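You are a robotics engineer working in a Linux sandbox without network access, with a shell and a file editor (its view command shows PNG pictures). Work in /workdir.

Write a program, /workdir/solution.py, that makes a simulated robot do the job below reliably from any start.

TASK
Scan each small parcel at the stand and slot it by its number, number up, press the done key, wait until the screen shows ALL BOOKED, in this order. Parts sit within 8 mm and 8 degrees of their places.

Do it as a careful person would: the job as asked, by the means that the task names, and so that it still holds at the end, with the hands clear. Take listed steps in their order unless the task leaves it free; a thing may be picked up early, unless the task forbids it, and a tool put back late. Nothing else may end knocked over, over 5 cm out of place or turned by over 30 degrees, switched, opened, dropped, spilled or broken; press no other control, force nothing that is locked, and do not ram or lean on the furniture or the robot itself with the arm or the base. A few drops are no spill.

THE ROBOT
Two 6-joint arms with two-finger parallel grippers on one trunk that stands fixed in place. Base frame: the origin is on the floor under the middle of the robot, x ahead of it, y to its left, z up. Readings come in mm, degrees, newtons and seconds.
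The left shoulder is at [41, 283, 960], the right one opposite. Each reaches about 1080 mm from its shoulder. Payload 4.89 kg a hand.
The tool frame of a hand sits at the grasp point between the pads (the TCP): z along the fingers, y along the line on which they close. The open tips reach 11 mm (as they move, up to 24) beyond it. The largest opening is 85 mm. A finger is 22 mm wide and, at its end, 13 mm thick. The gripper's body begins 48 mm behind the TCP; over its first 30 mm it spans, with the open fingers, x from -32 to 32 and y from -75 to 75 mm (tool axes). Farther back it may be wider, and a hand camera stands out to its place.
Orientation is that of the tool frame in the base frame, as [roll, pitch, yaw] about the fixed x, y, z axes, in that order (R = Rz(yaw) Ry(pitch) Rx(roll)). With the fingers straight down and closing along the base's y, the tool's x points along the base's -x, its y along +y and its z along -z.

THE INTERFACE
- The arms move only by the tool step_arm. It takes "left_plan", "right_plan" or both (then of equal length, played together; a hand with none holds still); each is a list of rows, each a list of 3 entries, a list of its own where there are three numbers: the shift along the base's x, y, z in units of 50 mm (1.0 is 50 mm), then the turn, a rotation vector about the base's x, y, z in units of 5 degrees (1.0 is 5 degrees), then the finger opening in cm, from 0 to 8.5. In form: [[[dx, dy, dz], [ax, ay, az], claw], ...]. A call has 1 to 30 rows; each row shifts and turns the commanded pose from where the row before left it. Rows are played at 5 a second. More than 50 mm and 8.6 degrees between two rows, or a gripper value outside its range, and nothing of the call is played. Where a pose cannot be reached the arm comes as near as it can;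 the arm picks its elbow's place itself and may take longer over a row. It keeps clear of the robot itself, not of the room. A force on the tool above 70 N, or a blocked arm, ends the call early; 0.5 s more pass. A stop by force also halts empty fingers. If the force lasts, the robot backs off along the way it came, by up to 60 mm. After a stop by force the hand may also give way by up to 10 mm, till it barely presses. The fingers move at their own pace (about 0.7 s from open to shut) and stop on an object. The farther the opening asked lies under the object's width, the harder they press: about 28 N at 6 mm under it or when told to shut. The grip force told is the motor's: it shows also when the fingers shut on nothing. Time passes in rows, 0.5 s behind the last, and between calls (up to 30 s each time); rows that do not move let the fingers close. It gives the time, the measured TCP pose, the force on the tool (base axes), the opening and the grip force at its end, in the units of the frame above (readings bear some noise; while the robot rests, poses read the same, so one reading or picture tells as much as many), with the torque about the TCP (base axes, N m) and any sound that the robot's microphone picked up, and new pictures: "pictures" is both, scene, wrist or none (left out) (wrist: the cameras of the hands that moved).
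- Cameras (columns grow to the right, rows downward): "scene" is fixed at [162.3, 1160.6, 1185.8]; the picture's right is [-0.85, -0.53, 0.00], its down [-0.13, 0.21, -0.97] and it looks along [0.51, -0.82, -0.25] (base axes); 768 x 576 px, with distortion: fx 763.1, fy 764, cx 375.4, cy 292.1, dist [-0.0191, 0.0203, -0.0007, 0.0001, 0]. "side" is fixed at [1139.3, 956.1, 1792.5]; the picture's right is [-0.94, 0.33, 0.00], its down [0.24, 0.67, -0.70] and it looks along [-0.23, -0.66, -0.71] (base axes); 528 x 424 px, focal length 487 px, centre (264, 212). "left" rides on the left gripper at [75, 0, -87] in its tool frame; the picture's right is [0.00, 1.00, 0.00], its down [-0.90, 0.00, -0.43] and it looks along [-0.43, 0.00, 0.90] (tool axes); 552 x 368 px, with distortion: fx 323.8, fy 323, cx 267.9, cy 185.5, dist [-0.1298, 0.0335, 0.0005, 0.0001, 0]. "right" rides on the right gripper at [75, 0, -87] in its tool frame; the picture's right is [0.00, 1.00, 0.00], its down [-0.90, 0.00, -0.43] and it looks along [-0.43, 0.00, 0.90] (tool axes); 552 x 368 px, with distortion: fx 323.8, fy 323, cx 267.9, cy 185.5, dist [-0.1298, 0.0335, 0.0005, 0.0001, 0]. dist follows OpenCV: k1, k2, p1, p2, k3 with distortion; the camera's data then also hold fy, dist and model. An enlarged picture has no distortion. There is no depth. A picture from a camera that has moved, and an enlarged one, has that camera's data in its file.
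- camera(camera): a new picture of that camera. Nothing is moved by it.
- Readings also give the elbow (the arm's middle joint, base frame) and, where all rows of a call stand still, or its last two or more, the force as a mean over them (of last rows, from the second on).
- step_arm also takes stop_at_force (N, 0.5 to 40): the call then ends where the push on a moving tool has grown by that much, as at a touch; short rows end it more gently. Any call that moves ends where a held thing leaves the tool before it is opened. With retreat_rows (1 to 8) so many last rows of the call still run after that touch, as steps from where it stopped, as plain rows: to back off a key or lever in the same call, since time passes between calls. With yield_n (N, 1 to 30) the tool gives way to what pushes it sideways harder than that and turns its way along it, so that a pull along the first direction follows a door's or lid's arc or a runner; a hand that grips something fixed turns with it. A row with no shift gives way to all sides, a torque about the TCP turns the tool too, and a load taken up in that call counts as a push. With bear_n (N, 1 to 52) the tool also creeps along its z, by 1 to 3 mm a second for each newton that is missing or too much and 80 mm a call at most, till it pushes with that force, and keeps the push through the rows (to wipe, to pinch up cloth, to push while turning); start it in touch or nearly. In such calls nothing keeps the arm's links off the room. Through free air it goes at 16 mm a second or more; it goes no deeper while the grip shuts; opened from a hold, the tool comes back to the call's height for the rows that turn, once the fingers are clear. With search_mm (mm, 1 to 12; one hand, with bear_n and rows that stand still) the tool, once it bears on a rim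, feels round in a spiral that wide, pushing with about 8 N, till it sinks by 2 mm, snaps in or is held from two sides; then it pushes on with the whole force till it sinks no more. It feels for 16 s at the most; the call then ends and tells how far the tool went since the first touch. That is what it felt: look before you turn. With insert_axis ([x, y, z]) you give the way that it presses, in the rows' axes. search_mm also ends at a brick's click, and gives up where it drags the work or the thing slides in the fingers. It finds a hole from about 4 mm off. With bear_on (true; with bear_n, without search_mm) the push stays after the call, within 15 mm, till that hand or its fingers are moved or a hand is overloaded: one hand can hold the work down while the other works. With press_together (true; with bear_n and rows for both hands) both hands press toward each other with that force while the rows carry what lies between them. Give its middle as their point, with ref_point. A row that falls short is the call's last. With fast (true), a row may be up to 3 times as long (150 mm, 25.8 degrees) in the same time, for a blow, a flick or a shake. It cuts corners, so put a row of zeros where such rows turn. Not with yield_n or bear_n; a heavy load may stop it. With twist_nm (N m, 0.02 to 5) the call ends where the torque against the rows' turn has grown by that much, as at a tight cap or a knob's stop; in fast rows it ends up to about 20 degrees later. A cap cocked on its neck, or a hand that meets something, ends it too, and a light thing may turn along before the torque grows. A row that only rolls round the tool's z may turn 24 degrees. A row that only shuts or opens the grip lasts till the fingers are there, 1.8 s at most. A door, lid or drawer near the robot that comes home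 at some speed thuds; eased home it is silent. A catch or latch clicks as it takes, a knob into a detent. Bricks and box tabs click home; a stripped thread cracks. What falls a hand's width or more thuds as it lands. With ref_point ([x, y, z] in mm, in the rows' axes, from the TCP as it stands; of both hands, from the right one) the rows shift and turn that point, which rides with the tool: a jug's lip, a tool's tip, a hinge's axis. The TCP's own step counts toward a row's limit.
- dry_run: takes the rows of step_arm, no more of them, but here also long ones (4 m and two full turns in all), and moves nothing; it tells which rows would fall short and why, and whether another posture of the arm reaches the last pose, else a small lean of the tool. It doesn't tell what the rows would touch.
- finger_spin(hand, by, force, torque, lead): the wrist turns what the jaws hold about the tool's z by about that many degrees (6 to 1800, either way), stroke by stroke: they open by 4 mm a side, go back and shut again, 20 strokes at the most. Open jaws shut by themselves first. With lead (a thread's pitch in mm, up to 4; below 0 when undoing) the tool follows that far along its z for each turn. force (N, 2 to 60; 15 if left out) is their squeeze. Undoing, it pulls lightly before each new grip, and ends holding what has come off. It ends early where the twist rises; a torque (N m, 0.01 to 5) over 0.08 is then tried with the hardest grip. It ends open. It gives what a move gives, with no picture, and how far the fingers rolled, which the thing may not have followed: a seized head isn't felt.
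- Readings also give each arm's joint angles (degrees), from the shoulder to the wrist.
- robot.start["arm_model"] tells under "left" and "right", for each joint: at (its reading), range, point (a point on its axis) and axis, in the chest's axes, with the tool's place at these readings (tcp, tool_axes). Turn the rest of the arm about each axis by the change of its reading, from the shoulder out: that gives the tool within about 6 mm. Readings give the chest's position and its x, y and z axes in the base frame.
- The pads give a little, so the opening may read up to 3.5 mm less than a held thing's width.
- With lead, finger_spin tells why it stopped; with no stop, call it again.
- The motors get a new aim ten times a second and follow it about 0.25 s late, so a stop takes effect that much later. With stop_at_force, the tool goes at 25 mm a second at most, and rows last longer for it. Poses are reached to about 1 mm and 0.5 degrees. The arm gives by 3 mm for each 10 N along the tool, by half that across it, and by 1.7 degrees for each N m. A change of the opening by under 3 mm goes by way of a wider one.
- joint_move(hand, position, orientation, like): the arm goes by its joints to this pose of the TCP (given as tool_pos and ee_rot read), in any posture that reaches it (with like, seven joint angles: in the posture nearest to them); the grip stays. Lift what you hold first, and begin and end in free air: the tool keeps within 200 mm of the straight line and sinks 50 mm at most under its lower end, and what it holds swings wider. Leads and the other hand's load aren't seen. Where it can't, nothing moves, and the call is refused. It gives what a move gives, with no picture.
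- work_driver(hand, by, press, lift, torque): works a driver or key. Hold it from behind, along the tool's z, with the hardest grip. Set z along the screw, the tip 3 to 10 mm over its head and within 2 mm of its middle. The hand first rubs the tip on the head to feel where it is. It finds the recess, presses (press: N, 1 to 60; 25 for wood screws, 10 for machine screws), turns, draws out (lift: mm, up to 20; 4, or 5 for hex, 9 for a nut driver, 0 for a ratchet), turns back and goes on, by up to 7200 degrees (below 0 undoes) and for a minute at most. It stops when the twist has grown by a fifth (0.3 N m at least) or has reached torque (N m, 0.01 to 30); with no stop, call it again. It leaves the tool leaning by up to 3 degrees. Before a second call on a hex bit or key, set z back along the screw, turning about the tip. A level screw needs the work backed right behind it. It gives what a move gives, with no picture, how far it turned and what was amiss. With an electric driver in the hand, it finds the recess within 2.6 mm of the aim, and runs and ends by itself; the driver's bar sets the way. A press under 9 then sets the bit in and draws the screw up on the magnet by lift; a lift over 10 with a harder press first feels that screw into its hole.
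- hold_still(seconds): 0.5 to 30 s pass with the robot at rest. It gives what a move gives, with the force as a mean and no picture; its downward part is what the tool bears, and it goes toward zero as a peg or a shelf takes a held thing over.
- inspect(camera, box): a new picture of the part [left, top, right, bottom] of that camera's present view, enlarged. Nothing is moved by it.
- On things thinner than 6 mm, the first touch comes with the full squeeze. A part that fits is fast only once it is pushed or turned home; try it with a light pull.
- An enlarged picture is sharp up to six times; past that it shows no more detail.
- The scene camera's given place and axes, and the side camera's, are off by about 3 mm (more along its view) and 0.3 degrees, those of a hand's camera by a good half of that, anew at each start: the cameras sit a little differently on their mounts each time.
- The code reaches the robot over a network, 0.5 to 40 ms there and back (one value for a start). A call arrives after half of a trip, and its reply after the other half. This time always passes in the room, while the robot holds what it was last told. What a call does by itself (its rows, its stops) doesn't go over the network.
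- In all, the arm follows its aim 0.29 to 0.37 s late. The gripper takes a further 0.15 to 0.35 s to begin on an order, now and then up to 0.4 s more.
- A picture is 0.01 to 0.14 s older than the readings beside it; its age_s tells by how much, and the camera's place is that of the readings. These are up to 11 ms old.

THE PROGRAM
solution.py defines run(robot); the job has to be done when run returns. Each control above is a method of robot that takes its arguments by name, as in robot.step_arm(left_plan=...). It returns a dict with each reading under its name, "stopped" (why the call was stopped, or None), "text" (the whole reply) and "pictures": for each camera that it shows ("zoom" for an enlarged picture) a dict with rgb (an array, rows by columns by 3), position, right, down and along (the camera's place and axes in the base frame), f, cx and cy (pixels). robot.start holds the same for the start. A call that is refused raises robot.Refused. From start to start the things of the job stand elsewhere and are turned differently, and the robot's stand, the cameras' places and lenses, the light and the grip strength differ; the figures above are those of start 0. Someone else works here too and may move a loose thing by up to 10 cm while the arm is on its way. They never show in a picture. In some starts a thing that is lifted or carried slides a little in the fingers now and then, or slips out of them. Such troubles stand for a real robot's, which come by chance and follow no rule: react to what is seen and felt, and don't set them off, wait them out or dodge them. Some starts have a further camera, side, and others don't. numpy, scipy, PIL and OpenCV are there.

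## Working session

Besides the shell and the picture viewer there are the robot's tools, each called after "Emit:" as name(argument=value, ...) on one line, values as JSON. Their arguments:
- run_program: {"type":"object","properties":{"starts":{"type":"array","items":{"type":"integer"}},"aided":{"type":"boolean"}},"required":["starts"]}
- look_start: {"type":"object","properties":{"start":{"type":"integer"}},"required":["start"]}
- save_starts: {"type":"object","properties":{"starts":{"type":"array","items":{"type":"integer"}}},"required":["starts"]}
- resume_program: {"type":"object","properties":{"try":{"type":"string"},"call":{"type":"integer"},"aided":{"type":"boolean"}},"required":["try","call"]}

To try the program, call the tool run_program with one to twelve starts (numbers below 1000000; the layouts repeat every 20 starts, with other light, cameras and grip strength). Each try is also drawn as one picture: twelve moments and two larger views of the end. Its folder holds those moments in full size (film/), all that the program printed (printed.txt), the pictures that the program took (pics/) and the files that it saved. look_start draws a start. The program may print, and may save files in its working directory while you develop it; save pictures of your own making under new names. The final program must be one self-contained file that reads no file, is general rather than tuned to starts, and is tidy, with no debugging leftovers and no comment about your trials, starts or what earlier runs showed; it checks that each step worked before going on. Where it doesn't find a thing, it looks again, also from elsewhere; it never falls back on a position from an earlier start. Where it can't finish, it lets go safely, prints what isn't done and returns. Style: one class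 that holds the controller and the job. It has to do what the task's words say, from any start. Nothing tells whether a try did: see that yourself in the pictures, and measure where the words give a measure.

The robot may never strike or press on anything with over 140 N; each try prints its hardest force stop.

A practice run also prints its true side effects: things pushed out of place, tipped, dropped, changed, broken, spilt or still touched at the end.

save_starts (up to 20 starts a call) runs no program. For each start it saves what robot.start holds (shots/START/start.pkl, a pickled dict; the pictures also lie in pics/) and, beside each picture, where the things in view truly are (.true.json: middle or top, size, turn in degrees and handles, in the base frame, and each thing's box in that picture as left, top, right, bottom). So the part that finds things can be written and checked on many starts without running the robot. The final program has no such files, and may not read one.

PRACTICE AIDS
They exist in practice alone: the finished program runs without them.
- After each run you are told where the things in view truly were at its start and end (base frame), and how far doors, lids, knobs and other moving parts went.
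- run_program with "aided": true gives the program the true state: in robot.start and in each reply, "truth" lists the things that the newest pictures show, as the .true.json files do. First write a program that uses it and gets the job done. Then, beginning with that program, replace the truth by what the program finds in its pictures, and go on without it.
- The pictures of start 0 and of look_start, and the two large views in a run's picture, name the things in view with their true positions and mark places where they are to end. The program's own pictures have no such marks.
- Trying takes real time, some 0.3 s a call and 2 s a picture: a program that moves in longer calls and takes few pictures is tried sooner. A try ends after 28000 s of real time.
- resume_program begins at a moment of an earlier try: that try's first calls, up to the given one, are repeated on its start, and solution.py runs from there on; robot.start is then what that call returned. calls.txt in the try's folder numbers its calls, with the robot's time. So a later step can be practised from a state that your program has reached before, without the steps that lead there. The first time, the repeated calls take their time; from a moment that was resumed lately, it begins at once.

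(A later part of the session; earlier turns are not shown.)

```bash
cd /workdir; cat dev/p3_prints.py dev/p4_screen.py dev/debug.py dev/rp.py
```

```text
# ---------------------------------------------------------------- printed numbers

def loops_of(outline):
    return [np.array([point.split(",") for point in loop.split()], np.int32) for loop in outline.split("/")]


def ink_loops(kind, number):
    """Outlines of the ink in mm from the print's middle; x runs down the print, y across it."""
    size, outlines = PRINTS[kind]
    return [(loop / 5 - np.array(size) / 2)[:, ::-1] for loop in loops_of(outlines[number])]


@functools.lru_cache(None)
def drawing(kind, number):
    """Ink and surroundings of a label or tag at 1 mm, with a rim of 2 mm, blurred as a camera would."""
    size = np.array(PRINTS[kind][0]) + 4
    ink = np.zeros(10 * size[::-1], np.float32)
    cv2.fillPoly(ink, [np.int32(10 * loop[:, ::-1] + 5 * size) for loop in ink_loops(kind, number)], 1.0)
    outside = np.ones_like(ink)
    outside[20:-20, 20:-20] = 0
    return [cv2.resize(cv2.GaussianBlur(layer, (0, 0), 8), size, interpolation=cv2.INTER_AREA)
            for layer in (ink, outside)]


@functools.lru_cache(None)
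def print_edges(kind, number):
    """Points along the edges of a print, their normals toward the bare paper, and which lie on its border."""
    width, height = PRINTS[kind][0]
    border = np.array([[-1, -1], [-1, 1], [1, 1], [1, -1]]) * (height / 2, width / 2)
    points, normals, on_border = [], [], []
    for loop in [border] + ink_loops(kind, number):
        closed = np.vstack([loop, loop[:1]])
        way = np.r_[0, np.cumsum(np.linalg.norm(np.diff(closed, axis=0), axis=1))]
        before, here, after = (np.column_stack([np.interp((np.arange(0.5, way[-1]) + ahead) % way[-1], way, line)
                                                for line in closed.T]) for ahead in (-1.2, 0, 1.2))
        straight = np.linalg.norm(after - before, axis=1) > 2.3
        points.append(here[straight])
        normals.append((after - before)[straight] @ [[0, 1], [-1, 0]] / 2.4)
        on_border.append(np.full(straight.sum(), loop is border))
    points, normals = np.vstack(points), np.vstack(normals)
    blank = sum(drawing(kind, number))
    sides = [map_coordinates(blank, (points + side * 0.7 * normals + (np.array(blank.shape) - 1) / 2).T, order=1)
             for side in (1, -1)]
    normals *= np.sign(sides[1] - sides[0])[:, None]
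    return np.pad(points, ((0, 0), (0, 1))), np.pad(normals, ((0, 0), (0, 1))), np.concatenate(on_border)


def align_print(view, kind, number, pose, tilting=False, reaches=(3, 3, 2, 1.5, 1, 1, 1)):
    """Moves a print's pose until its edges lie on those of the picture; it keeps its slope unless tilting."""
    points, normals, on_border = print_edges(kind, number)
    stations = np.linspace(-1, 1, 17)
    free = [0, 1, 2, 5, 6, 7] + [3, 4] * tilting
    for reach in reaches:
        eye = apply(np.linalg.inv(pose), view.pose[:3, 3])
        if eye[2] < 15:
            break
        reach = max(reach, 2.2 * np.linalg.norm(eye) / view.k[0, 0])
        lines = points[:, None] + reach * stations[:, None] * normals[:, None]
        pixels = project(view, apply(pose, lines)).astype(np.float32)
        colours = cv2.remap(view.rgb, pixels, None, cv2.INTER_LINEAR)
        inside = cv2.remap(view.valid, pixels, None, cv2.INTER_LINEAR).min(1) > 0.99
        profile = colours[..., 1] - 0.9 * on_border[:, None] * colours[..., 2]
        rise = np.maximum(np.diff(profile, axis=1), 0)
        peak = np.maximum(rise - 0.4 * rise.max(1, keepdims=True), 0) + 1e-6
        offset = reach * (peak @ (stations[1:] + stations[:-1]) / 2) / peak.sum(1)
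        trust = inside * np.clip(3 * rise.sum(1) / (colours[..., 1].max(1) + 5) - 0.3, 0, 1) ** 2
        if trust.sum() < 20:
            break
        sight = (points - eye) / -eye[2]
        push = normals - np.sum(normals * sight, 1, keepdims=True) * Z
        slopes = np.column_stack([push, np.cross(points, push), on_border, ~on_border])[:, free]
        damping = np.diag([1e-3, 1e-3, 1e-3, 1, 1, 1, 30, 1])[np.ix_(free, free)]
        weights, change = trust, np.zeros(8)
        for _ in range(3):
            weighted = slopes.T * weights
            change[free] = np.linalg.solve(weighted @ slopes + damping, weighted @ offset)
            weights = trust / (1 + ((offset - slopes @ change[free]) / (0.2 * reach)) ** 2)
        pose = pose @ frame(change[:3], cv2.Rodrigues(change[3:6])[0])
    return pose


def likeness(values, others):
    """The correlation of two sets of values."""
    return float(np.mean((values - values.mean()) * others) / (values.std() * others.std() + 1e-3))


def rate_print(view, kind, number, pose):
    """A sighting of a print: how well the picture agrees with it (0 to 1), and the share of it in view."""
    ink, outside = drawing(kind, number)
    seen = visible(view, pose, ink.shape, 1.0)
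    fit = SimpleNamespace(number=number, pose=pose, score=0.0, share=float(seen.mean()), view=view)
    face = seen & (outside < 0.1)
    if fit.share < 0.4 or np.sum(ink[face] > 0.5) < 30:
        return fit
    colours = rectify(view, pose, ink.shape, 1.0)
    paper = (face & (ink < 0.2)).astype(np.float32)
    light = cv2.GaussianBlur(colours[..., 1] * paper, (0, 0), 4) / (cv2.GaussianBlur(paper, (0, 0), 4) + 1e-4)
    red, green, blue = colours[paper > 0].mean(0)
    if 0.8 * green < red < 1.45 * green and blue < 0.75 * green:
        fit.score = -likeness((colours[..., 1] / (light + 1))[face], ink[face])
    return fit


def underlined(fit):
    """Whether a label shows the line under its number, which tells which way round it is."""
    line = fit.pose @ frame(UNDERLINE * X)
    above, on, below = yellowness(rectify(fit.view, line, (7, 14), 1.0))[::3].mean(1)
    return visible(fit.view, line, (7, 14), 1.0).mean() > 0.8 and min(above, below) > max(1.1 * on, 0.55 * above)


def fit_print(view, kind, number, pose, tilting=False):
    return rate_print(view, kind, number, align_print(view, kind, number, pose, tilting))


def fit_label(view, number, pose):
    """Fits a label at any slope; one that is nearly level is taken to be level."""
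    fit = fit_print(view, "label", number, pose, tilting=True)
    if tilt_of(fit.pose) < 3.5:
        return fit_print(view, "label", number, level_pose(fit.pose[:3, 3], heading(fit.pose[:3, 0])))
    return fit


def sloping_candidates(view):
    """For each yellow patch with four corners, the poses at which a label would look like it."""
    width, height = PRINTS["label"][0]
    corners = np.array([[-1, -1, 0], [-1, 1, 0], [1, 1, 0], [1, -1, 0]]) * (height / 2, width / 2, 0)
    yellow = yellowness(view.rgb) / (view.rgb[..., 1] + 10)
    for level in (0.2, 0.28, 0.36, 0.45):
        mask = cv2.morphologyEx(np.uint8(yellow > level), cv2.MORPH_CLOSE, np.ones((3, 3)))
        for outline in cv2.findContours(mask, cv2.RETR_EXTERNAL, cv2.CHAIN_APPROX_SIMPLE)[0]:
            hull = cv2.convexHull(outline)
            patch = cv2.approxPolyDP(hull, 0.04 * cv2.arcLength(hull, True), True)[:, 0].astype(float)
            if len(patch) == 4 and cv2.contourArea(hull) > 250:
                fits = (cv2.solvePnPGeneric(corners, np.roll(patch, first, 0), view.k, None, flags=cv2.SOLVEPNP_IPPE)
                        for first in range(4))
                yield [view.pose @ frame(place.ravel(), cv2.Rodrigues(spin)[0])
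                       for _, spins, places, _ in fits for spin, place in zip(spins, places) if np.isfinite(spin).all()]


@functools.lru_cache(None)
def search_shapes(kind, step):
    """A print with no particular number, turned all the way round."""
    paper = np.mean([1 - sum(drawing(kind, number)) for number in NUMBERS], 0)
    size = 2 * round((np.hypot(*PRINTS[kind][0]) / 2 + 2) / step) + 1
    disc = cv2.getStructuringElement(cv2.MORPH_ELLIPSE, (size, size)).astype(np.float32)
    middle = (np.array(paper.shape[::-1]) - 1) / 2
    shapes = {}
    for yaw in range(0, 180, 9):
        matrix = cv2.getRotationMatrix2D(tuple(middle), yaw, 1 / step)
        matrix[:, 2] += size // 2 - middle
        shape = cv2.warpAffine((paper + paper[::-1, ::-1]) / 2, matrix, (size, size))
        shape = (shape - shape.sum() / disc.sum()) * disc
        shapes[yaw] = shape / np.linalg.norm(shape)
    return shapes, disc


def print_candidates(view, kind, plane, half, most):
    """Likely poses of prints within a square part of a plane."""
    step = 2.0
    shape = (round(2 * half / step),) * 2
    inside = visible(view, plane, shape, step)
    yellow = yellowness(rectify(view, plane, shape, step)) * inside
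    shapes, disc = search_shapes(kind, step)
    spread = cv2.filter2D(yellow ** 2, -1, disc) - cv2.filter2D(yellow, -1, disc) ** 2 / disc.sum()
    matches = np.stack([cv2.filter2D(yellow, -1, turned) for turned in shapes.values()])
    best = matches.max(0) / np.sqrt(np.maximum(spread, 0) + 30 * disc.sum()) * inside
    peaks = np.argwhere((best == cv2.dilate(best, np.ones((15, 15)))) & (best > 0.5))
    peaks = sorted(map(tuple, peaks), key=lambda peak: -best[peak])[:most]
    points = grid(shape, step)
    return [plane @ frame(points[peak], turn(Z, list(shapes)[matches[:, peak[0], peak[1]].argmax()]))
            for peak in peaks]


def read_print(view, kind, guess, numbers=NUMBERS, tilting=False):
    """The best fit of any of these numbers near a guess, either way round."""
    def ranked(pose):
        fits = [rate_print(view, kind, number, pose @ frame(0, turn(Z, yaw)))
                for number in numbers for yaw in (0, 180)]
        return sorted(fits, key=lambda fit: -fit.score)

    best = ranked(guess)[0]
    for _ in range(2):
        if best.score < 0.2:
            break
        fits = [fit_print(view, kind, fit.number, fit.pose, tilting) for fit in ranked(best.pose)[:3]]
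        best = max(fits, key=lambda fit: fit.score)
    return best


def fit_mount(fits):
    """The error of a camera's mount, and the places of the prints, from sightings of them from several sides."""
    numbers = [number for number in NUMBERS if sum(fit.number == number for fit in fits) > 2]
    fits = [fit for fit in fits if fit.number in numbers]
    if len(numbers) < 3:
        return None, {}
    which = [numbers.index(fit.number) for fit in fits]
    cameras = np.linalg.inv([fit.view.mounted for fit in fits])
    seen = np.array([apply(np.linalg.inv(fit.view.pose), fit.pose[:3, 3]) for fit in fits])

    def mount_of(values):
        return frame(values[:3], cv2.Rodrigues(np.radians(values[3:6]))[0])

    def misses(values):
        places = np.c_[values[6:].reshape(-1, 3)[which], np.ones(len(fits))]
        local = (np.linalg.inv(mount_of(values)) @ cameras @ places[..., None])[:, :3, 0]
        angles = local[:, :2] / local[:, 2:] - seen[:, :2] / seen[:, 2:]
        return np.r_[1200 * angles.ravel(), values[:3] / 6, values[3:6] / 0.5]

    guess = [np.median([fit.pose[:3, 3] for fit in fits if fit.number == number], 0) for number in numbers]
    values = np.r_[np.zeros(6), np.ravel(guess)]
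    for loss, scale in (("soft_l1", 2.0), ("cauchy", 1.5)):
        values = least_squares(misses, values, loss=loss, f_scale=scale, max_nfev=60).x
    if np.median(np.abs(misses(values))) > 2:
        return None, {}
    return mount_of(values), dict(zip(numbers, values[6:].reshape(-1, 3)))


def tag_place(number):
    """Where a slot's tag is on the tray; x runs from a tag to its slot."""
    row, column = divmod(number - 1, 5)
    return np.array([row * ROW_PITCH, -column * SLOT_PITCH, 0])


def tag_pose(tray, number):
    return tray @ level_pose(tag_place(number), 180)


def tray_through(places):
    """The pose of the tray whose tags lie nearest to these places, and the farthest miss."""
    model, seen = np.array([tag_place(number) for number in places]), np.array(list(places.values()))
    moments = (model - model.mean(0)).T @ (seen - seen.mean(0))
    axes = turn(Z, heading((moments[0, 0] + moments[1, 1], moments[0, 1] - moments[1, 0])))
    tray = frame(seen.mean(0) - axes @ model.mean(0), axes)
    return tray, np.linalg.norm(apply(tray, model) - seen, axis=1).max()


def tags_in(view, tray):
    """The tags that a view shows near where this tray would have them."""
    plane = frame(apply(tray, tag_place(3) + ROW_PITCH / 2 * X))
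    candidates, fits = print_candidates(view, "tag", plane, 200, 24), []
    for number in NUMBERS:
        expected = tag_pose(tray, number)
        near = [pose[:3, 3] - expected[:3, 3] for pose in candidates if distance(pose, expected) < 20]
        if near:
            fits.append(fit_print(view, "tag", number, shifted(expected, near[0])))
    return [fit for fit in fits if fit.score > 0.8 and fit.share > 0.99]


def tray_in(view, z):
    """The rough pose of the tray, if a view shows most of its tags near the level z."""
    for guess in print_candidates(view, "tag", frame(on_level(view, view.k[:2, 2], z)[0]), 330, 12):
        fit = read_print(view, "tag", guess)
        if fit.score > 0.8:
            fits = tags_in(view, fit.pose @ np.linalg.inv(tag_pose(np.eye(4), fit.number)))
            if len(fits) > 4:
                return tray_through({fit.number: fit.pose[:3, 3] for fit in fits})[0]
    return None


# ---------------------------------------------------------------- the screen

@functools.lru_cache(None)
def word_shape(word):
    """A word or number as the screen writes it, cut to its ink."""
    loops = [4 * loop for loop in loops_of({**TAG_INK, **WORD_INK}[word])]
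    left, top, width, height = cv2.boundingRect(np.vstack(loops))
    return cv2.fillPoly(np.zeros((height, width), np.float32), loops, 1.0, offset=(-left, -top))


def read_word(ink):
    """The known word or number that this patch of ink shows, or None."""
    scores = {None: 0.75}
    for word in (*TAG_INK, *WORD_INK):
        shape = word_shape(word)
        aspect = shape.shape[1] / shape.shape[0]
        if 0.75 < ink.shape[1] / ink.shape[0] / aspect < 1.33:
            small = [cv2.GaussianBlur(cv2.resize(image, (round(20 * aspect), 20), interpolation=cv2.INTER_AREA),
                                      (0, 0), 0.8) for image in (ink, shape)]
            scores[word] = likeness(*small)
    return max(scores, key=scores.get)


def read_line(ink, letters):
    """The words that these letters make, each given by its left, top, right and bottom."""
    words = []
    for left, top, right, bottom in sorted(letters):
        if words and left - words[-1][2] < 0.3 * (bottom - top):
            last = words.pop()
            left, top, right, bottom = last[0], min(top, last[1]), max(right, last[2]), max(bottom, last[3])
        words.append((left, top, right, bottom))
    return [read_word(ink[top:bottom, left:right]) for left, top, right, bottom in words]


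def screen_text(view, screen):
    """The words of the screen's message and its count of scans, or None if the view doesn't show them."""
    face = screen @ frame(0, turn(Y, SCREEN_LEAN)) @ frame(35 * Z, -np.eye(3)[::-1])
    green = rectify(view, face, (300, 500), 0.5)[..., 1]
    ink = cv2.morphologyEx(green, cv2.MORPH_TOPHAT, np.ones((21, 21)))
    lit = (ink > 0.55 * cv2.dilate(ink, np.ones((15, 15)))) & (ink > 0.6 * green) & (ink > 40)
    patches = cv2.connectedComponentsWithStats(np.uint8(lit))[2][1:].tolist()
    message, count = (read_line(ink, [(left, top, left + width, top + height) for left, top, width, height, _ in patches
                                      if 18 < height < 55 and abs(top + height / 2 - row) < 38]) for row in (130, 220))
    if not message or count[-2:-1] != [len(NUMBERS)]:
        return None
    return SimpleNamespace(message=message, count=count[0])




# ---- development wrapper (not part of the final program)
import pickle, time, traceback
np.set_printoptions(precision=1, suppress=True, linewidth=170)
NUM={114:7,118:2,121:10,125:5,116:3,120:9,124:1,115:6,119:4,122:8}
class Debug(ParcelBooker):
    truth={}
    def log(s,*a):
        with open('log.txt','a') as f: print(f"[{s.readings['time_s']:.0f}s c{s.robot.n}]",*a,file=f)
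    def tr(s,n):
        t=s.robot.truth.get(n)
        return t and (t['centre'],t['yaw'],t['tilt'])
    def handle(s,g):
        rel=np.linalg.inv(g.parcel.pose)@g.pose
        s.log('HANDLE',g.parcel.number,g.hand,'slot' if g.for_slot else 'relay','cost %.1f room %.1f open %d tilt %.0f'%(g.cost,g.room,g.opening,tilt_of(g.pose)),rel[:3,3],g.pose[:3,3])
        try: super().handle(g)
        except RuntimeError as e:
            s.log('TROUBLE',e,s.tr(g.parcel.number),s.pose(g.hand)[:3,3])
            if 'slipped' in str(e): s.robot.camera(camera='scene'); s.robot.camera(camera=g.hand); s.log('SLIP',s.robot.truth.get(g.parcel.number))
            raise
        p=g.parcel
        if g.for_slot:
            r=np.linalg.inv(s.slot(p.number))@p.pose; s.log('  slotted',r[:3,3],'%.1f'%wrap(heading(r[:,0]),180),s.tr(p.number))
    def update_hold(s,h):
        old=s.loads[h].hold; ok=super().update_hold(h); new=s.loads[h].hold; E=np.linalg.inv(old)@new
        rv=np.degrees(cv2.Rodrigues(E[:3,:3])[0].ravel())
        if not ok or np.abs(new-old)[:3,3].max()>1.2 or np.abs(rv).max()>1.2: s.log('  hold',ok,new[:3,3],'change',(new-old)[:3,3],rv)
        return ok
    def feel(s,h,g,f):
        r=super().feel(h,g,f)
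        if r and (not s.loads[h] or s.pose(h)[2,3]-g[2,3]>8 or s.pose(h)[2,3]-g[2,3]<2): s.log('  touch',s.pose(h)[:3,3]-g[:3,3])
        return r
    def read_screen(s):
        t=super().read_screen(); s.log('  screen',t.message[-2:],t.count); return t
    def approach(s,g):
        old=g.parcel.pose; g=super().approach(g); d=(g.parcel.pose-old)[:3,3]
        t=s.robot.truth.get(g.parcel.number)
        s.log('  approach: update',d,'error',t and g.parcel.pose[:3,3]-(t['centre'][:2]+[t['foot_top_z'][1]]),'room %.1f open %d'%(g.room,g.opening)); return g
    def survey(s):
        super().survey()
        s.log('tray',s.tray[:3,3],'%.2f'%heading(s.tray[:,0]),'scanner',s.scanner[:3,3],'%.0f'%heading(s.scanner[:,0]),'screen',s.screen[:3,3],'%.0f'%heading(s.screen[:,0]),'key',s.key,'mounts',s.mounts['left'][:3,3],s.mounts['right'][:3,3])
        s.log('missing',[p.number for p in s.missing()],[(n,p.pose[:3,3]-(s.robot.truth[n]['centre'][:2]+[s.robot.truth[n]['foot_top_z'][1]])) for n,p in s.parcels.items() if p.pose is not None and n in s.robot.truth])
class Spy:
    def __init__(s,r): s.r=r; s.n=0; s.start=r.start; s.Refused=r.Refused; s.truth={}; s.take(r.start)
    def take(s,o):
        for t in o.get('truth') or []:
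            if t['name']=='small parcel':
                n=NUM[max(t['size'])]; old=s.truth.get(n); s.truth[n]=t
    def __getattr__(s,k):
        def f(**kw):
            s.n+=1; o=getattr(s.r,k)(**kw); s.take(o)
            ex=[l for l in o['text'].split('\n') if not l.startswith(('left_','right_','chest','time','left j','right j','taken')) and 'as much as was asked' not in l and 'of its own' not in l]
            if ex: print(f'c{s.n}',k,ex,file=open('log.txt','a'))
            if o.get('pictures'):
                st=getattr(s,'job',None)
                pickle.dump(dict(truth=o.get('truth'),st={a:b for a,b in st.readings.items() if a not in('pictures','arm_model','truth')},mounts=st.mounts,screen=st.screen,table=st.table,tray=st.tray),open(f'c{s.n:03d}.pkl','wb'))
            return o
        return f
def run(robot):
    spy=Spy(robot); job=spy.job=Debug(spy); t=time.time()
    try: job.run()
    except Exception: job.log('CRASH',traceback.format_exc()[-900:]); print('CRASH')
    job.log('END real %.0f s'%(time.time()-t),'unfinished',[p.number for p in job.unfinished()] if job.tray is not None else None)
import sys,glob,pickle; sys.path.insert(0,'/workdir/dev')
import numpy as np,cv2,geo
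from lib import *
from mont import mont
np.set_printoptions(precision=1,suppress=True,linewidth=200)
NUM={114:7,118:2,121:10,125:5,116:3,120:9,124:1,115:6,119:4,122:8}
def shots(run):
    "yields call number, png, dict"
    calls=[l.split() for l in open(run+'/calls.txt').read().split('\n') if 'inspect' in l or 'camera' in l]
    fs=sorted([f for f in glob.glob(run+'/pics/*.png') if not f.split('/')[-1].startswith('000')],key=lambda f:int(f.split('/')[-1].split('_')[0]))
    for c,f in zip(calls,fs):
        try: yield int(c[0]),f,pickle.load(open(f'{run}/c{int(c[0]):03d}.pkl','rb'))
        except FileNotFoundError: pass
def view_of(f,d):
    h='left' if 'left' in f else 'right'
    v=make_view(geo.loadpic(f),d['mounts'][h])
    if 'zoom' not in f:
        st=d['st']; P=frame(st[h+'_tool_pos'],Rotation.from_euler('xyz',st[h+'_ee_rot'],degrees=True).as_matrix()@TOOL_TO_HAND)
        hide(v,P@gripper_boxes(round(st[h+'_gripper_width']))[:6]); v.hand=P
    return v
def truths(d):
    return {NUM[max(t['size'])]:t for t in d['truth'] or [] if t['name']=='small parcel'}
def img(a): return a[...,::-1].clip(0,255).astype(np.uint8)
```

View /workdir/start0/pics/000_scene.png

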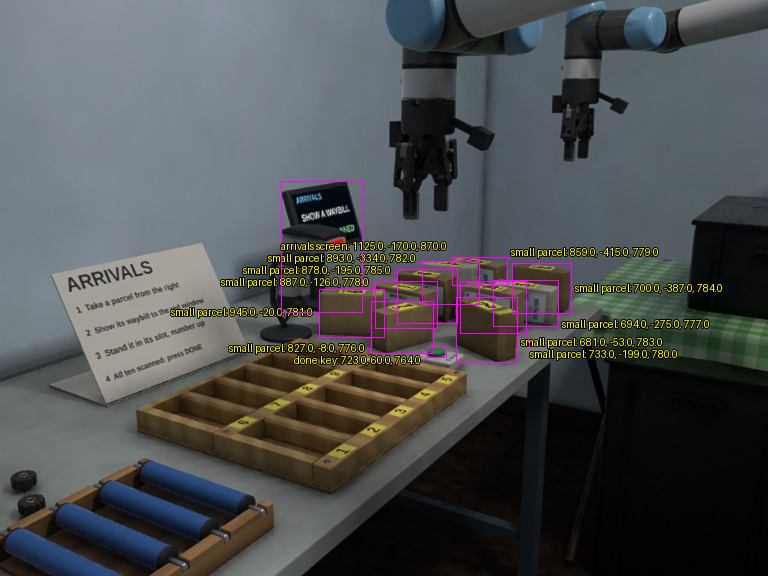

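View /workdir/start0/pics/000_side.png

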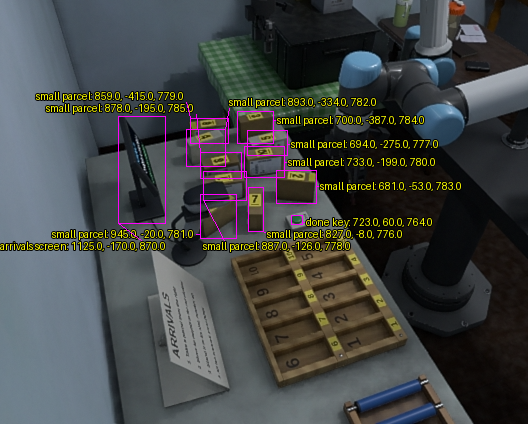

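```bash
cd /workdir; ls runs; ls runs/010_start19 | grep -v pkl; grep -v "hold True" runs/010_start19/log.txt | cut -c1-260 | grep -v "screen \[" | head -90
```

```text
002_start13
003_start0
004_start0
005_start0
006_start0
006_start16
006_start4
006_start9
007_start0
008_start0
009_start1
009_start14
009_start18
009_start2
009_start3
009_start9
010_start10
010_start11
010_start12
010_start13
010_start15
010_start16
010_start19
010_start4
010_start5
010_start6
010_start7
010_start8
calls.txt
film
film.png
log.txt
pics
printed.txt
solution.py
[76s c44] missing [] [(1, array([ 0.6, -2.5,  2.3])), (2, array([ 1.9, -0.8,  0.5])), (3, array([0.1, 0.3, 2.7])), (4, array([ 1.8, -0.8,  0.3])), (5, array([ 1.7, -0.8,  0.2])), (6, array([ 0.7, -0.8,  0.9])), (7, array([ 1.5,  0. , -1. ])), (8, array([-0.8, 
[76s c44] HANDLE 7 left slot cost 0.0 room 10.5 open 66 tilt 0 [  0.   0. -14.] [716.5 -25.  797. ]
[85s c47]   approach: update [-1.1  1.5 -0.5] error [ 0.4  1.5 -1.4] room 10.5 open 66
[119s c70]   slotted [ 0.9  0.2 70.6] -0.2 ([872.0, 397.0, 782.0], 180.0, 0)
[119s c70] HANDLE 2 left slot cost 1.2 room 9.0 open 66 tilt 10 [  0.   0. -14.] [ 783.9 -132.8  812.5]
[123s c72]   approach: update [-1.   2.5 -1.7] error [ 0.9  1.7 -1.2] room 9.8 open 66
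[159s c98]   slotted [-0.2 -0.9 85. ] 0.1 ([715.0, 397.0, 789.0], -180.0, 0)
[159s c98] HANDLE 10 left slot cost 0.6 room 9.9 open 66 tilt 0 [ 12.  -0. -14.] [ 698.9 -202.   805.9]
[163s c100]   approach: update [-0.1  1.6 -0.8] error [ 0.7  1.5 -0.9] room 10.5 open 66
c111 step_arm ['heard: click, click', 'stopped in row 11 (left hand): the held thing left the tool; the commanded pose is now the measured one']
[182s c111] TROUBLE parcel 10 slipped out of the left hand ([773.0, 77.0, 780.0], 150.0, 71) [836.3 165.1 922.5]
[182s c113] SLIP {'name': 'small parcel', 'centre': [773.0, 77.0, 780.0], 'size': [121.0, 45.0, 80.0], 'yaw': 150.0, 'tilt': 71, 'foot_top_z': [740.0, 821.0]}
[241s c151] HANDLE 3 right relay cost 0.0 room 10.5 open 66 tilt 0 [  0.   0. -14.] [ 724.1 -366.   814.5]
[251s c154]   approach: update [-0.   0.5 -0.2] error [1.1 0.5 0.3] room 10.5 open 66
[274s c172] HANDLE 3 left slot cost 0.1 room 4.5 open 66 tilt 0 [  0.   0. -14.] [722.8 -92.  814.7]
[283s c175]   approach: update [-1.1  1.4 -1.3] error [-0.3  1.4 -0.6] room 4.5 open 66
[315s c198]   slotted [-0.6 -0.2 87.2] 0.1 ([715.0, 327.0, 790.0], 0.0, 0)
[315s c198] HANDLE 5 right relay cost 0.0 room 10.5 open 66 tilt 0 [  0.   0. -14.] [ 718.6 -284.5  799.8]
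[322s c201]   approach: update [-0.   0.1  0. ] error [ 1.6 -0.4 -0.1] room 10.5 open 66
[346s c219] HANDLE 5 left slot cost 0.0 room 10.5 open 66 tilt 0 [ -0.   0. -14.] [723.4 -92.4 799.8]
[355s c222]   approach: update [-1.   1.6 -1.2] error [ 0.4  1.2 -1.4] room 10.5 open 66
c227 step_arm ['stopped in row 6 (left hand): the held thing left the tool; the commanded pose is now the measured one']
[364s c227] TROUBLE parcel 5 slipped out of the left hand ([720.0, -87.0, 777.0], 178.0, 0) [721.9 -90.3 910.6]
[364s c229] SLIP {'name': 'small parcel', 'centre': [720.0, -87.0, 777.0], 'size': [125.0, 46.0, 74.0], 'yaw': 178.0, 'tilt': 0, 'foot_top_z': [740.0, 814.0]}
[431s c267] HANDLE 5 left slot cost 0.6 room 10.5 open 66 tilt 0 [-12.   0. -14.] [732.7 -87.1 798.6]
[434s c269]   approach: update [-0.3  0.8  0.2] error [ 0.4  1.1 -1.1] room 10.5 open 66
c274 step_arm ['stopped in row 6 (left hand): the held thing left the tool; the commanded pose is now the measured one']
[444s c274] TROUBLE parcel 5 slipped out of the left hand ([721.0, -86.0, 777.0], 178.0, 0) [731.8 -86.  909.7]
[444s c276] SLIP {'name': 'small parcel', 'centre': [721.0, -86.0, 777.0], 'size': [125.0, 46.0, 74.0], 'yaw': 178.0, 'tilt': 0, 'foot_top_z': [740.0, 814.0]}
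[505s c314] HANDLE 5 left slot cost 0.6 room 10.5 open 66 tilt 0 [ 12.   0. -14.] [709.5 -85.5 799.1]
[508s c316]   approach: update [-0.3  0.9 -0.1] error [ 0.2  1.  -1. ] room 10.5 open 66
[539s c337]   slotted [-0.5 -0.1 72.8] -0.2 ([714.0, 188.0, 783.0], 180.0, 0)
[539s c337] HANDLE 6 right relay cost 0.6 room 4.0 open 53 tilt 0 [  0.   0. -14.] [ 866.1 -210.1  815.6]
[547s c340]   approach: update [0.4 0.2 0.8] error [0.5 0.1 0.4] room 4.0 open 60
[568s c357] HANDLE 6 left slot cost 0.0 room 10.5 open 66 tilt 0 [  0.  -0. -14.] [ 723.  -141.2  816.8]
[577s c360]   approach: update [-0.8  1.5 -1.7] error [ 0.2  1.3 -1. ] room 10.5 open 66
[607s c381]   slotted [ 0.9 -0.5 89.3] -0.0 ([873.0, 466.0, 791.0], -180.0, 0)
[607s c381] HANDLE 4 right relay cost 0.0 room 10.5 open 66 tilt 0 [  0.   0. -14.] [ 886.2 -280.4  810.4]
[614s c384]   approach: update [ 0.3  0.3 -0.1] error [ 1.5 -0.   0.4] room 10.5 open 66
c393 step_arm ['heard: thud', 'stopped in row 8 (right hand): the held thing left the tool; the commanded pose is now the measured one']
[629s c393] TROUBLE parcel 4 slipped out of the right hand ([773.0, -186.0, 782.0], 0.0, 0) [ 722.5 -142.2  920.1]
[629s c395] SLIP {'name': 'small parcel', 'centre': [773.0, -186.0, 782.0], 'size': [119.0, 42.0, 84.0], 'yaw': 0.0, 'tilt': 0, 'foot_top_z': [740.0, 824.0]}
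[685s c432] HANDLE 4 left slot cost 3.4 room 4.5 open 66 tilt 10 [-12.   0.  -6.] [ 761.4 -185.3  816.8]
[688s c434]   approach: update [ 0.5  1.  -0.2] error [ 0.9  1.6 -1.4] room 4.5 open 66
[723s c459]   slotted [-0.2 -0.4 82.5] -0.0 ([714.0, 257.0, 788.0], 0.0, 0)
[723s c459] HANDLE 1 right relay cost 1.9 room 7.1 open 66 tilt 10 [-12.   0. -14.] [ 943.6 -119.5  801.8]
[729s c462]   approach: update [0.8 0.6 2.5] error [ 1.3 -0.1  2.3] room 7.5 open 66
[757s c483] HANDLE 1 left slot cost 1.3 room 5.3 open 66 tilt 0 [ 0. -0. -6.] [747.1 -91.5 810.8]
[766s c486]   approach: update [-1.   1.2 -1.8] error [ 0.1  1.7 -0.9] room 7.4 open 66
[803s c512]   slotted [-0.5 -0.7 74.9] 0.3 ([715.0, 467.0, 784.0], 0.0, 0)
[803s c512] HANDLE 9 right relay cost 3.1 room 9.5 open 66 tilt 20 [ 12.   0. -14.] [911.1 -23.5 809.8]
[810s c515]   approach: update [-0.4  0.  -1.5] error [ 1.9 -0.3  0.3] room 9.8 open 66
[833s c533] HANDLE 9 left slot cost 0.0 room 10.5 open 66 tilt 0 [ -0.  -0. -14.] [747.7 -91.7 808.1]
[841s c536]   approach: update [-1.   1.5 -0.7] error [ 0.7  1.8 -0.6] room 10.5 open 66
[872s c557]   slotted [ 0.3  0.2 80.8] 0.0 ([871.0, 257.0, 787.0], 180.0, 0)
[872s c557] HANDLE 8 right relay cost 5.2 room 8.0 open 66 tilt 14 [  0.  -0. -14.] [1006.7 -356.6  804.8]
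[880s c560]   approach: update [0.8 0.2 0.4] error [ 1.4 -0.4  1.1] room 8.0 open 66
c568 step_arm ['heard: thud']
[893s c569]   hold False [ 2.3  2.2 10.7] change [0. 0. 0.] [0. 0. 0.]
c570 step_arm ['stopped in row 1 (right hand): the held thing left the tool; the commanded pose is now the measured one']
[896s c570] TROUBLE parcel 8 slipped out of the right hand ([1087.0, -327.0, 762.0], -69.0, 90) [1007.5 -357.6  915.5]
[896s c572] SLIP {'name': 'small parcel', 'centre': [1087.0, -327.0, 762.0], 'size': [122.0, 44.0, 78.0], 'yaw': -69.0, 'tilt': 90, 'foot_top_z': [740.0, 783.0]}
[955s c609] END real 1088 s unfinished [8, 10]
```

```bash
cd /workdir; for r in runs/009_* runs/010_*; do echo $r; grep -E "SLIP" $r/log.txt | cut -c1-330; done; cat dev/geo.py dev/mont.py
```

```text
runs/009_start1
runs/009_start14
runs/009_start18
runs/009_start2
runs/009_start3
runs/009_start9
runs/010_start10
[211s c133] SLIP {'name': 'small parcel', 'centre': [715.0, 288.0, 783.0], 'size': [125.0, 46.0, 74.0], 'yaw': 180.0, 'tilt': 0, 'foot_top_z': [746.0, 820.0]}
[264s c165] SLIP {'name': 'small parcel', 'centre': [724.0, -127.0, 784.0], 'size': [116.0, 42.0, 88.0], 'yaw': -180.0, 'tilt': 0, 'foot_top_z': [740.0, 828.0]}
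runs/010_start11
[176s c105] SLIP {'name': 'small parcel', 'centre': [670.0, -295.0, 780.0], 'size': [121.0, 45.0, 80.0], 'yaw': 177.0, 'tilt': 0, 'foot_top_z': [740.0, 820.0]}
[231s c141] SLIP {'name': 'small parcel', 'centre': [669.0, -171.0, 784.0], 'size': [116.0, 42.0, 88.0], 'yaw': 180.0, 'tilt': 0, 'foot_top_z': [740.0, 828.0]}
[589s c367] SLIP {'name': 'small parcel', 'centre': [692.0, -191.0, 777.0], 'size': [125.0, 46.0, 74.0], 'yaw': 180.0, 'tilt': 0, 'foot_top_z': [740.0, 814.0]}
[617s c385] SLIP {'name': 'small parcel', 'centre': [691.0, -187.0, 777.0], 'size': [125.0, 46.0, 74.0], 'yaw': 179.0, 'tilt': 0, 'foot_top_z': [740.0, 814.0]}
[652s c405] SLIP {'name': 'small parcel', 'centre': [722.0, -145.0, 777.0], 'size': [125.0, 46.0, 74.0], 'yaw': 147.0, 'tilt': 0, 'foot_top_z': [740.0, 814.0]}
[820s c511] SLIP {'name': 'small parcel', 'centre': [725.0, -138.0, 780.0], 'size': [121.0, 45.0, 80.0], 'yaw': 136.0, 'tilt': 0, 'foot_top_z': [740.0, 820.0]}
[851s c529] SLIP {'name': 'small parcel', 'centre': [726.0, -137.0, 780.0], 'size': [121.0, 45.0, 80.0], 'yaw': 137.0, 'tilt': 0, 'foot_top_z': [740.0, 820.0]}
runs/010_start12
[240s c149] SLIP {'name': 'small parcel', 'centre': [709.0, -144.0, 784.0], 'size': [116.0, 42.0, 88.0], 'yaw': 22.0, 'tilt': 0, 'foot_top_z': [740.0, 828.0]}
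[413s c261] SLIP {'name': 'small parcel', 'centre': [689.0, -167.0, 777.0], 'size': [125.0, 46.0, 74.0], 'yaw': 179.0, 'tilt': 0, 'foot_top_z': [740.0, 814.0]}
[493s c309] SLIP {'name': 'small parcel', 'centre': [739.0, -298.0, 782.0], 'size': [119.0, 42.0, 84.0], 'yaw': 143.0, 'tilt': 0, 'foot_top_z': [740.0, 824.0]}
[517s c327] SLIP {'name': 'small parcel', 'centre': [722.0, -254.0, 782.0], 'size': [119.0, 42.0, 84.0], 'yaw': 155.0, 'tilt': 0, 'foot_top_z': [740.0, 824.0]}
[770s c497] SLIP {'name': 'small parcel', 'centre': [874.0, 229.0, 785.0], 'size': [122.0, 44.0, 78.0], 'yaw': 1.0, 'tilt': 0, 'foot_top_z': [746.0, 824.0]}
runs/010_start13
runs/010_start15
[408s c265] SLIP {'name': 'small parcel', 'centre': [722.0, -123.0, 785.0], 'size': [115.0, 46.0, 90.0], 'yaw': 180.0, 'tilt': 0, 'foot_top_z': [740.0, 830.0]}
runs/010_start16
[219s c131] SLIP {'name': 'small parcel', 'centre': [746.0, -116.0, 784.0], 'size': [116.0, 42.0, 88.0], 'yaw': 9.0, 'tilt': 0, 'foot_top_z': [740.0, 828.0]}
[474s c290] SLIP {'name': 'small parcel', 'centre': [783.0, -73.0, 789.0], 'size': [122.0, 44.0, 78.0], 'yaw': 132.0, 'tilt': 11, 'foot_top_z': [740.0, 839.0]}
[557s c342] SLIP {'name': 'small parcel', 'centre': [773.0, -158.0, 785.0], 'size': [115.0, 46.0, 90.0], 'yaw': 179.0, 'tilt': 0, 'foot_top_z': [740.0, 830.0]}
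[729s c450] SLIP {'name': 'small parcel', 'centre': [737.0, -126.0, 782.0], 'size': [119.0, 42.0, 84.0], 'yaw': 180.0, 'tilt': 0, 'foot_top_z': [740.0, 824.0]}
runs/010_start19
[182s c113] SLIP {'name': 'small parcel', 'centre': [773.0, 77.0, 780.0], 'size': [121.0, 45.0, 80.0], 'yaw': 150.0, 'tilt': 71, 'foot_top_z': [740.0, 821.0]}
[364s c229] SLIP {'name': 'small parcel', 'centre': [720.0, -87.0, 777.0], 'size': [125.0, 46.0, 74.0], 'yaw': 178.0, 'tilt': 0, 'foot_top_z': [740.0, 814.0]}
[444s c276] SLIP {'name': 'small parcel', 'centre': [721.0, -86.0, 777.0], 'size': [125.0, 46.0, 74.0], 'yaw': 178.0, 'tilt': 0, 'foot_top_z': [740.0, 814.0]}
[629s c395] SLIP {'name': 'small parcel', 'centre': [773.0, -186.0, 782.0], 'size': [119.0, 42.0, 84.0], 'yaw': 0.0, 'tilt': 0, 'foot_top_z': [740.0, 824.0]}
[896s c572] SLIP {'name': 'small parcel', 'centre': [1087.0, -327.0, 762.0], 'size': [122.0, 44.0, 78.0], 'yaw': -69.0, 'tilt': 90, 'foot_top_z': [740.0, 783.0]}
runs/010_start4
runs/010_start5
runs/010_start6
runs/010_start7
runs/010_start8
import numpy as np,cv2,pickle,json
def load(f): return pickle.load(open(f,'rb'))
def loadpic(png):
    p=json.load(open(png[:-4]+'.json')); p={k:(np.array(v,float) if isinstance(v,list) else v) for k,v in p.items()}
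    p['rgb']=cv2.imread(png)[...,::-1].copy(); return p
def axes(p): return np.array([p['right'],p['down'],p['along']])
def project(p,X):
    X=np.asarray(X,float); c=(X-p['position'])@axes(p).T
    x=c[...,0]/c[...,2]; y=c[...,1]/c[...,2]
    if 'dist' in p:
        k1,k2,p1,p2,k3=p['dist']; r2=x*x+y*y; g=1+r2*(k1+r2*(k2+r2*k3))
        x,y=x*g+2*p1*x*y+p2*(r2+2*x*x), y*g+p1*(r2+2*y*y)+2*p2*x*y
    return np.stack([p['f']*x+p['cx'],p.get('fy',p['f'])*y+p['cy']],-1)
def rays(p,uv):
    uv=np.asarray(uv,float).reshape(-1,1,2)
    K=np.array([[p['f'],0,p['cx']],[0,p.get('fy',p['f']),p['cy']],[0,0,1]])
    n=cv2.undistortPointsIter(uv,K,np.array(p.get('dist',np.zeros(5)),float),None,None,(3,30,1e-9)).reshape(-1,2)
    d=np.c_[n,np.ones(len(n))]@axes(p); return d/np.linalg.norm(d,axis=1,keepdims=True)
def onplane(p,uv,z):
    d=rays(p,uv); return p['position']+d*((z-p['position'][2])/d[:,2])[:,None]
def tri(obs):
    A=np.zeros((3,3));b=np.zeros(3)
    for p,uv in obs:
        d=rays(p,uv)[0]; M=np.eye(3)-np.outer(d,d); A+=M; b+=M@p['position']
    X=np.linalg.solve(A,b)
    return X,[np.round(project(p,X)-uv,1) for p,uv in obs]
def patch(p,o,u,v,w,h,s):
    a=(np.arange(int(w*s))+.5)/s-w/2; b=(np.arange(int(h*s))+.5)/s-h/2
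    X=np.asarray(o,float)+a[None,:,None]*np.asarray(u,float)+b[:,None,None]*np.asarray(v,float)
    m=project(p,X).astype(np.float32)
    return cv2.remap(p['rgb'],m[...,0],m[...,1],cv2.INTER_LINEAR)
import sys,cv2,numpy as np
def mont(files,out,cols=3,w=552):
    ims=[]
    for f in files:
        im=cv2.imread(f) if isinstance(f,str) else f
        im=cv2.resize(im,(w,int(im.shape[0]*w/im.shape[1])),interpolation=cv2.INTER_AREA if im.shape[1]>w else cv2.INTER_CUBIC)
        if isinstance(f,str): cv2.putText(im,f.split('/')[-1][:-4],(3,14),0,0.5,(0,255,255),1)
        ims.append(im)
    rows=[]
    for i in range(0,len(ims),cols):
        r=ims[i:i+cols]; H=max(x.shape[0] for x in r)
        r=[np.pad(x,((0,H-x.shape[0]),(0,0),(0,0))) for x in r]+[np.zeros((H,w,3),np.uint8)]*(cols-len(r))
        rows.append(np.hstack(r))
    cv2.imwrite(out,np.vstack(rows))
if __name__=='__main__': mont(sys.argv[4:],sys.argv[1],int(sys.argv[2]),int(sys.argv[3]))
```

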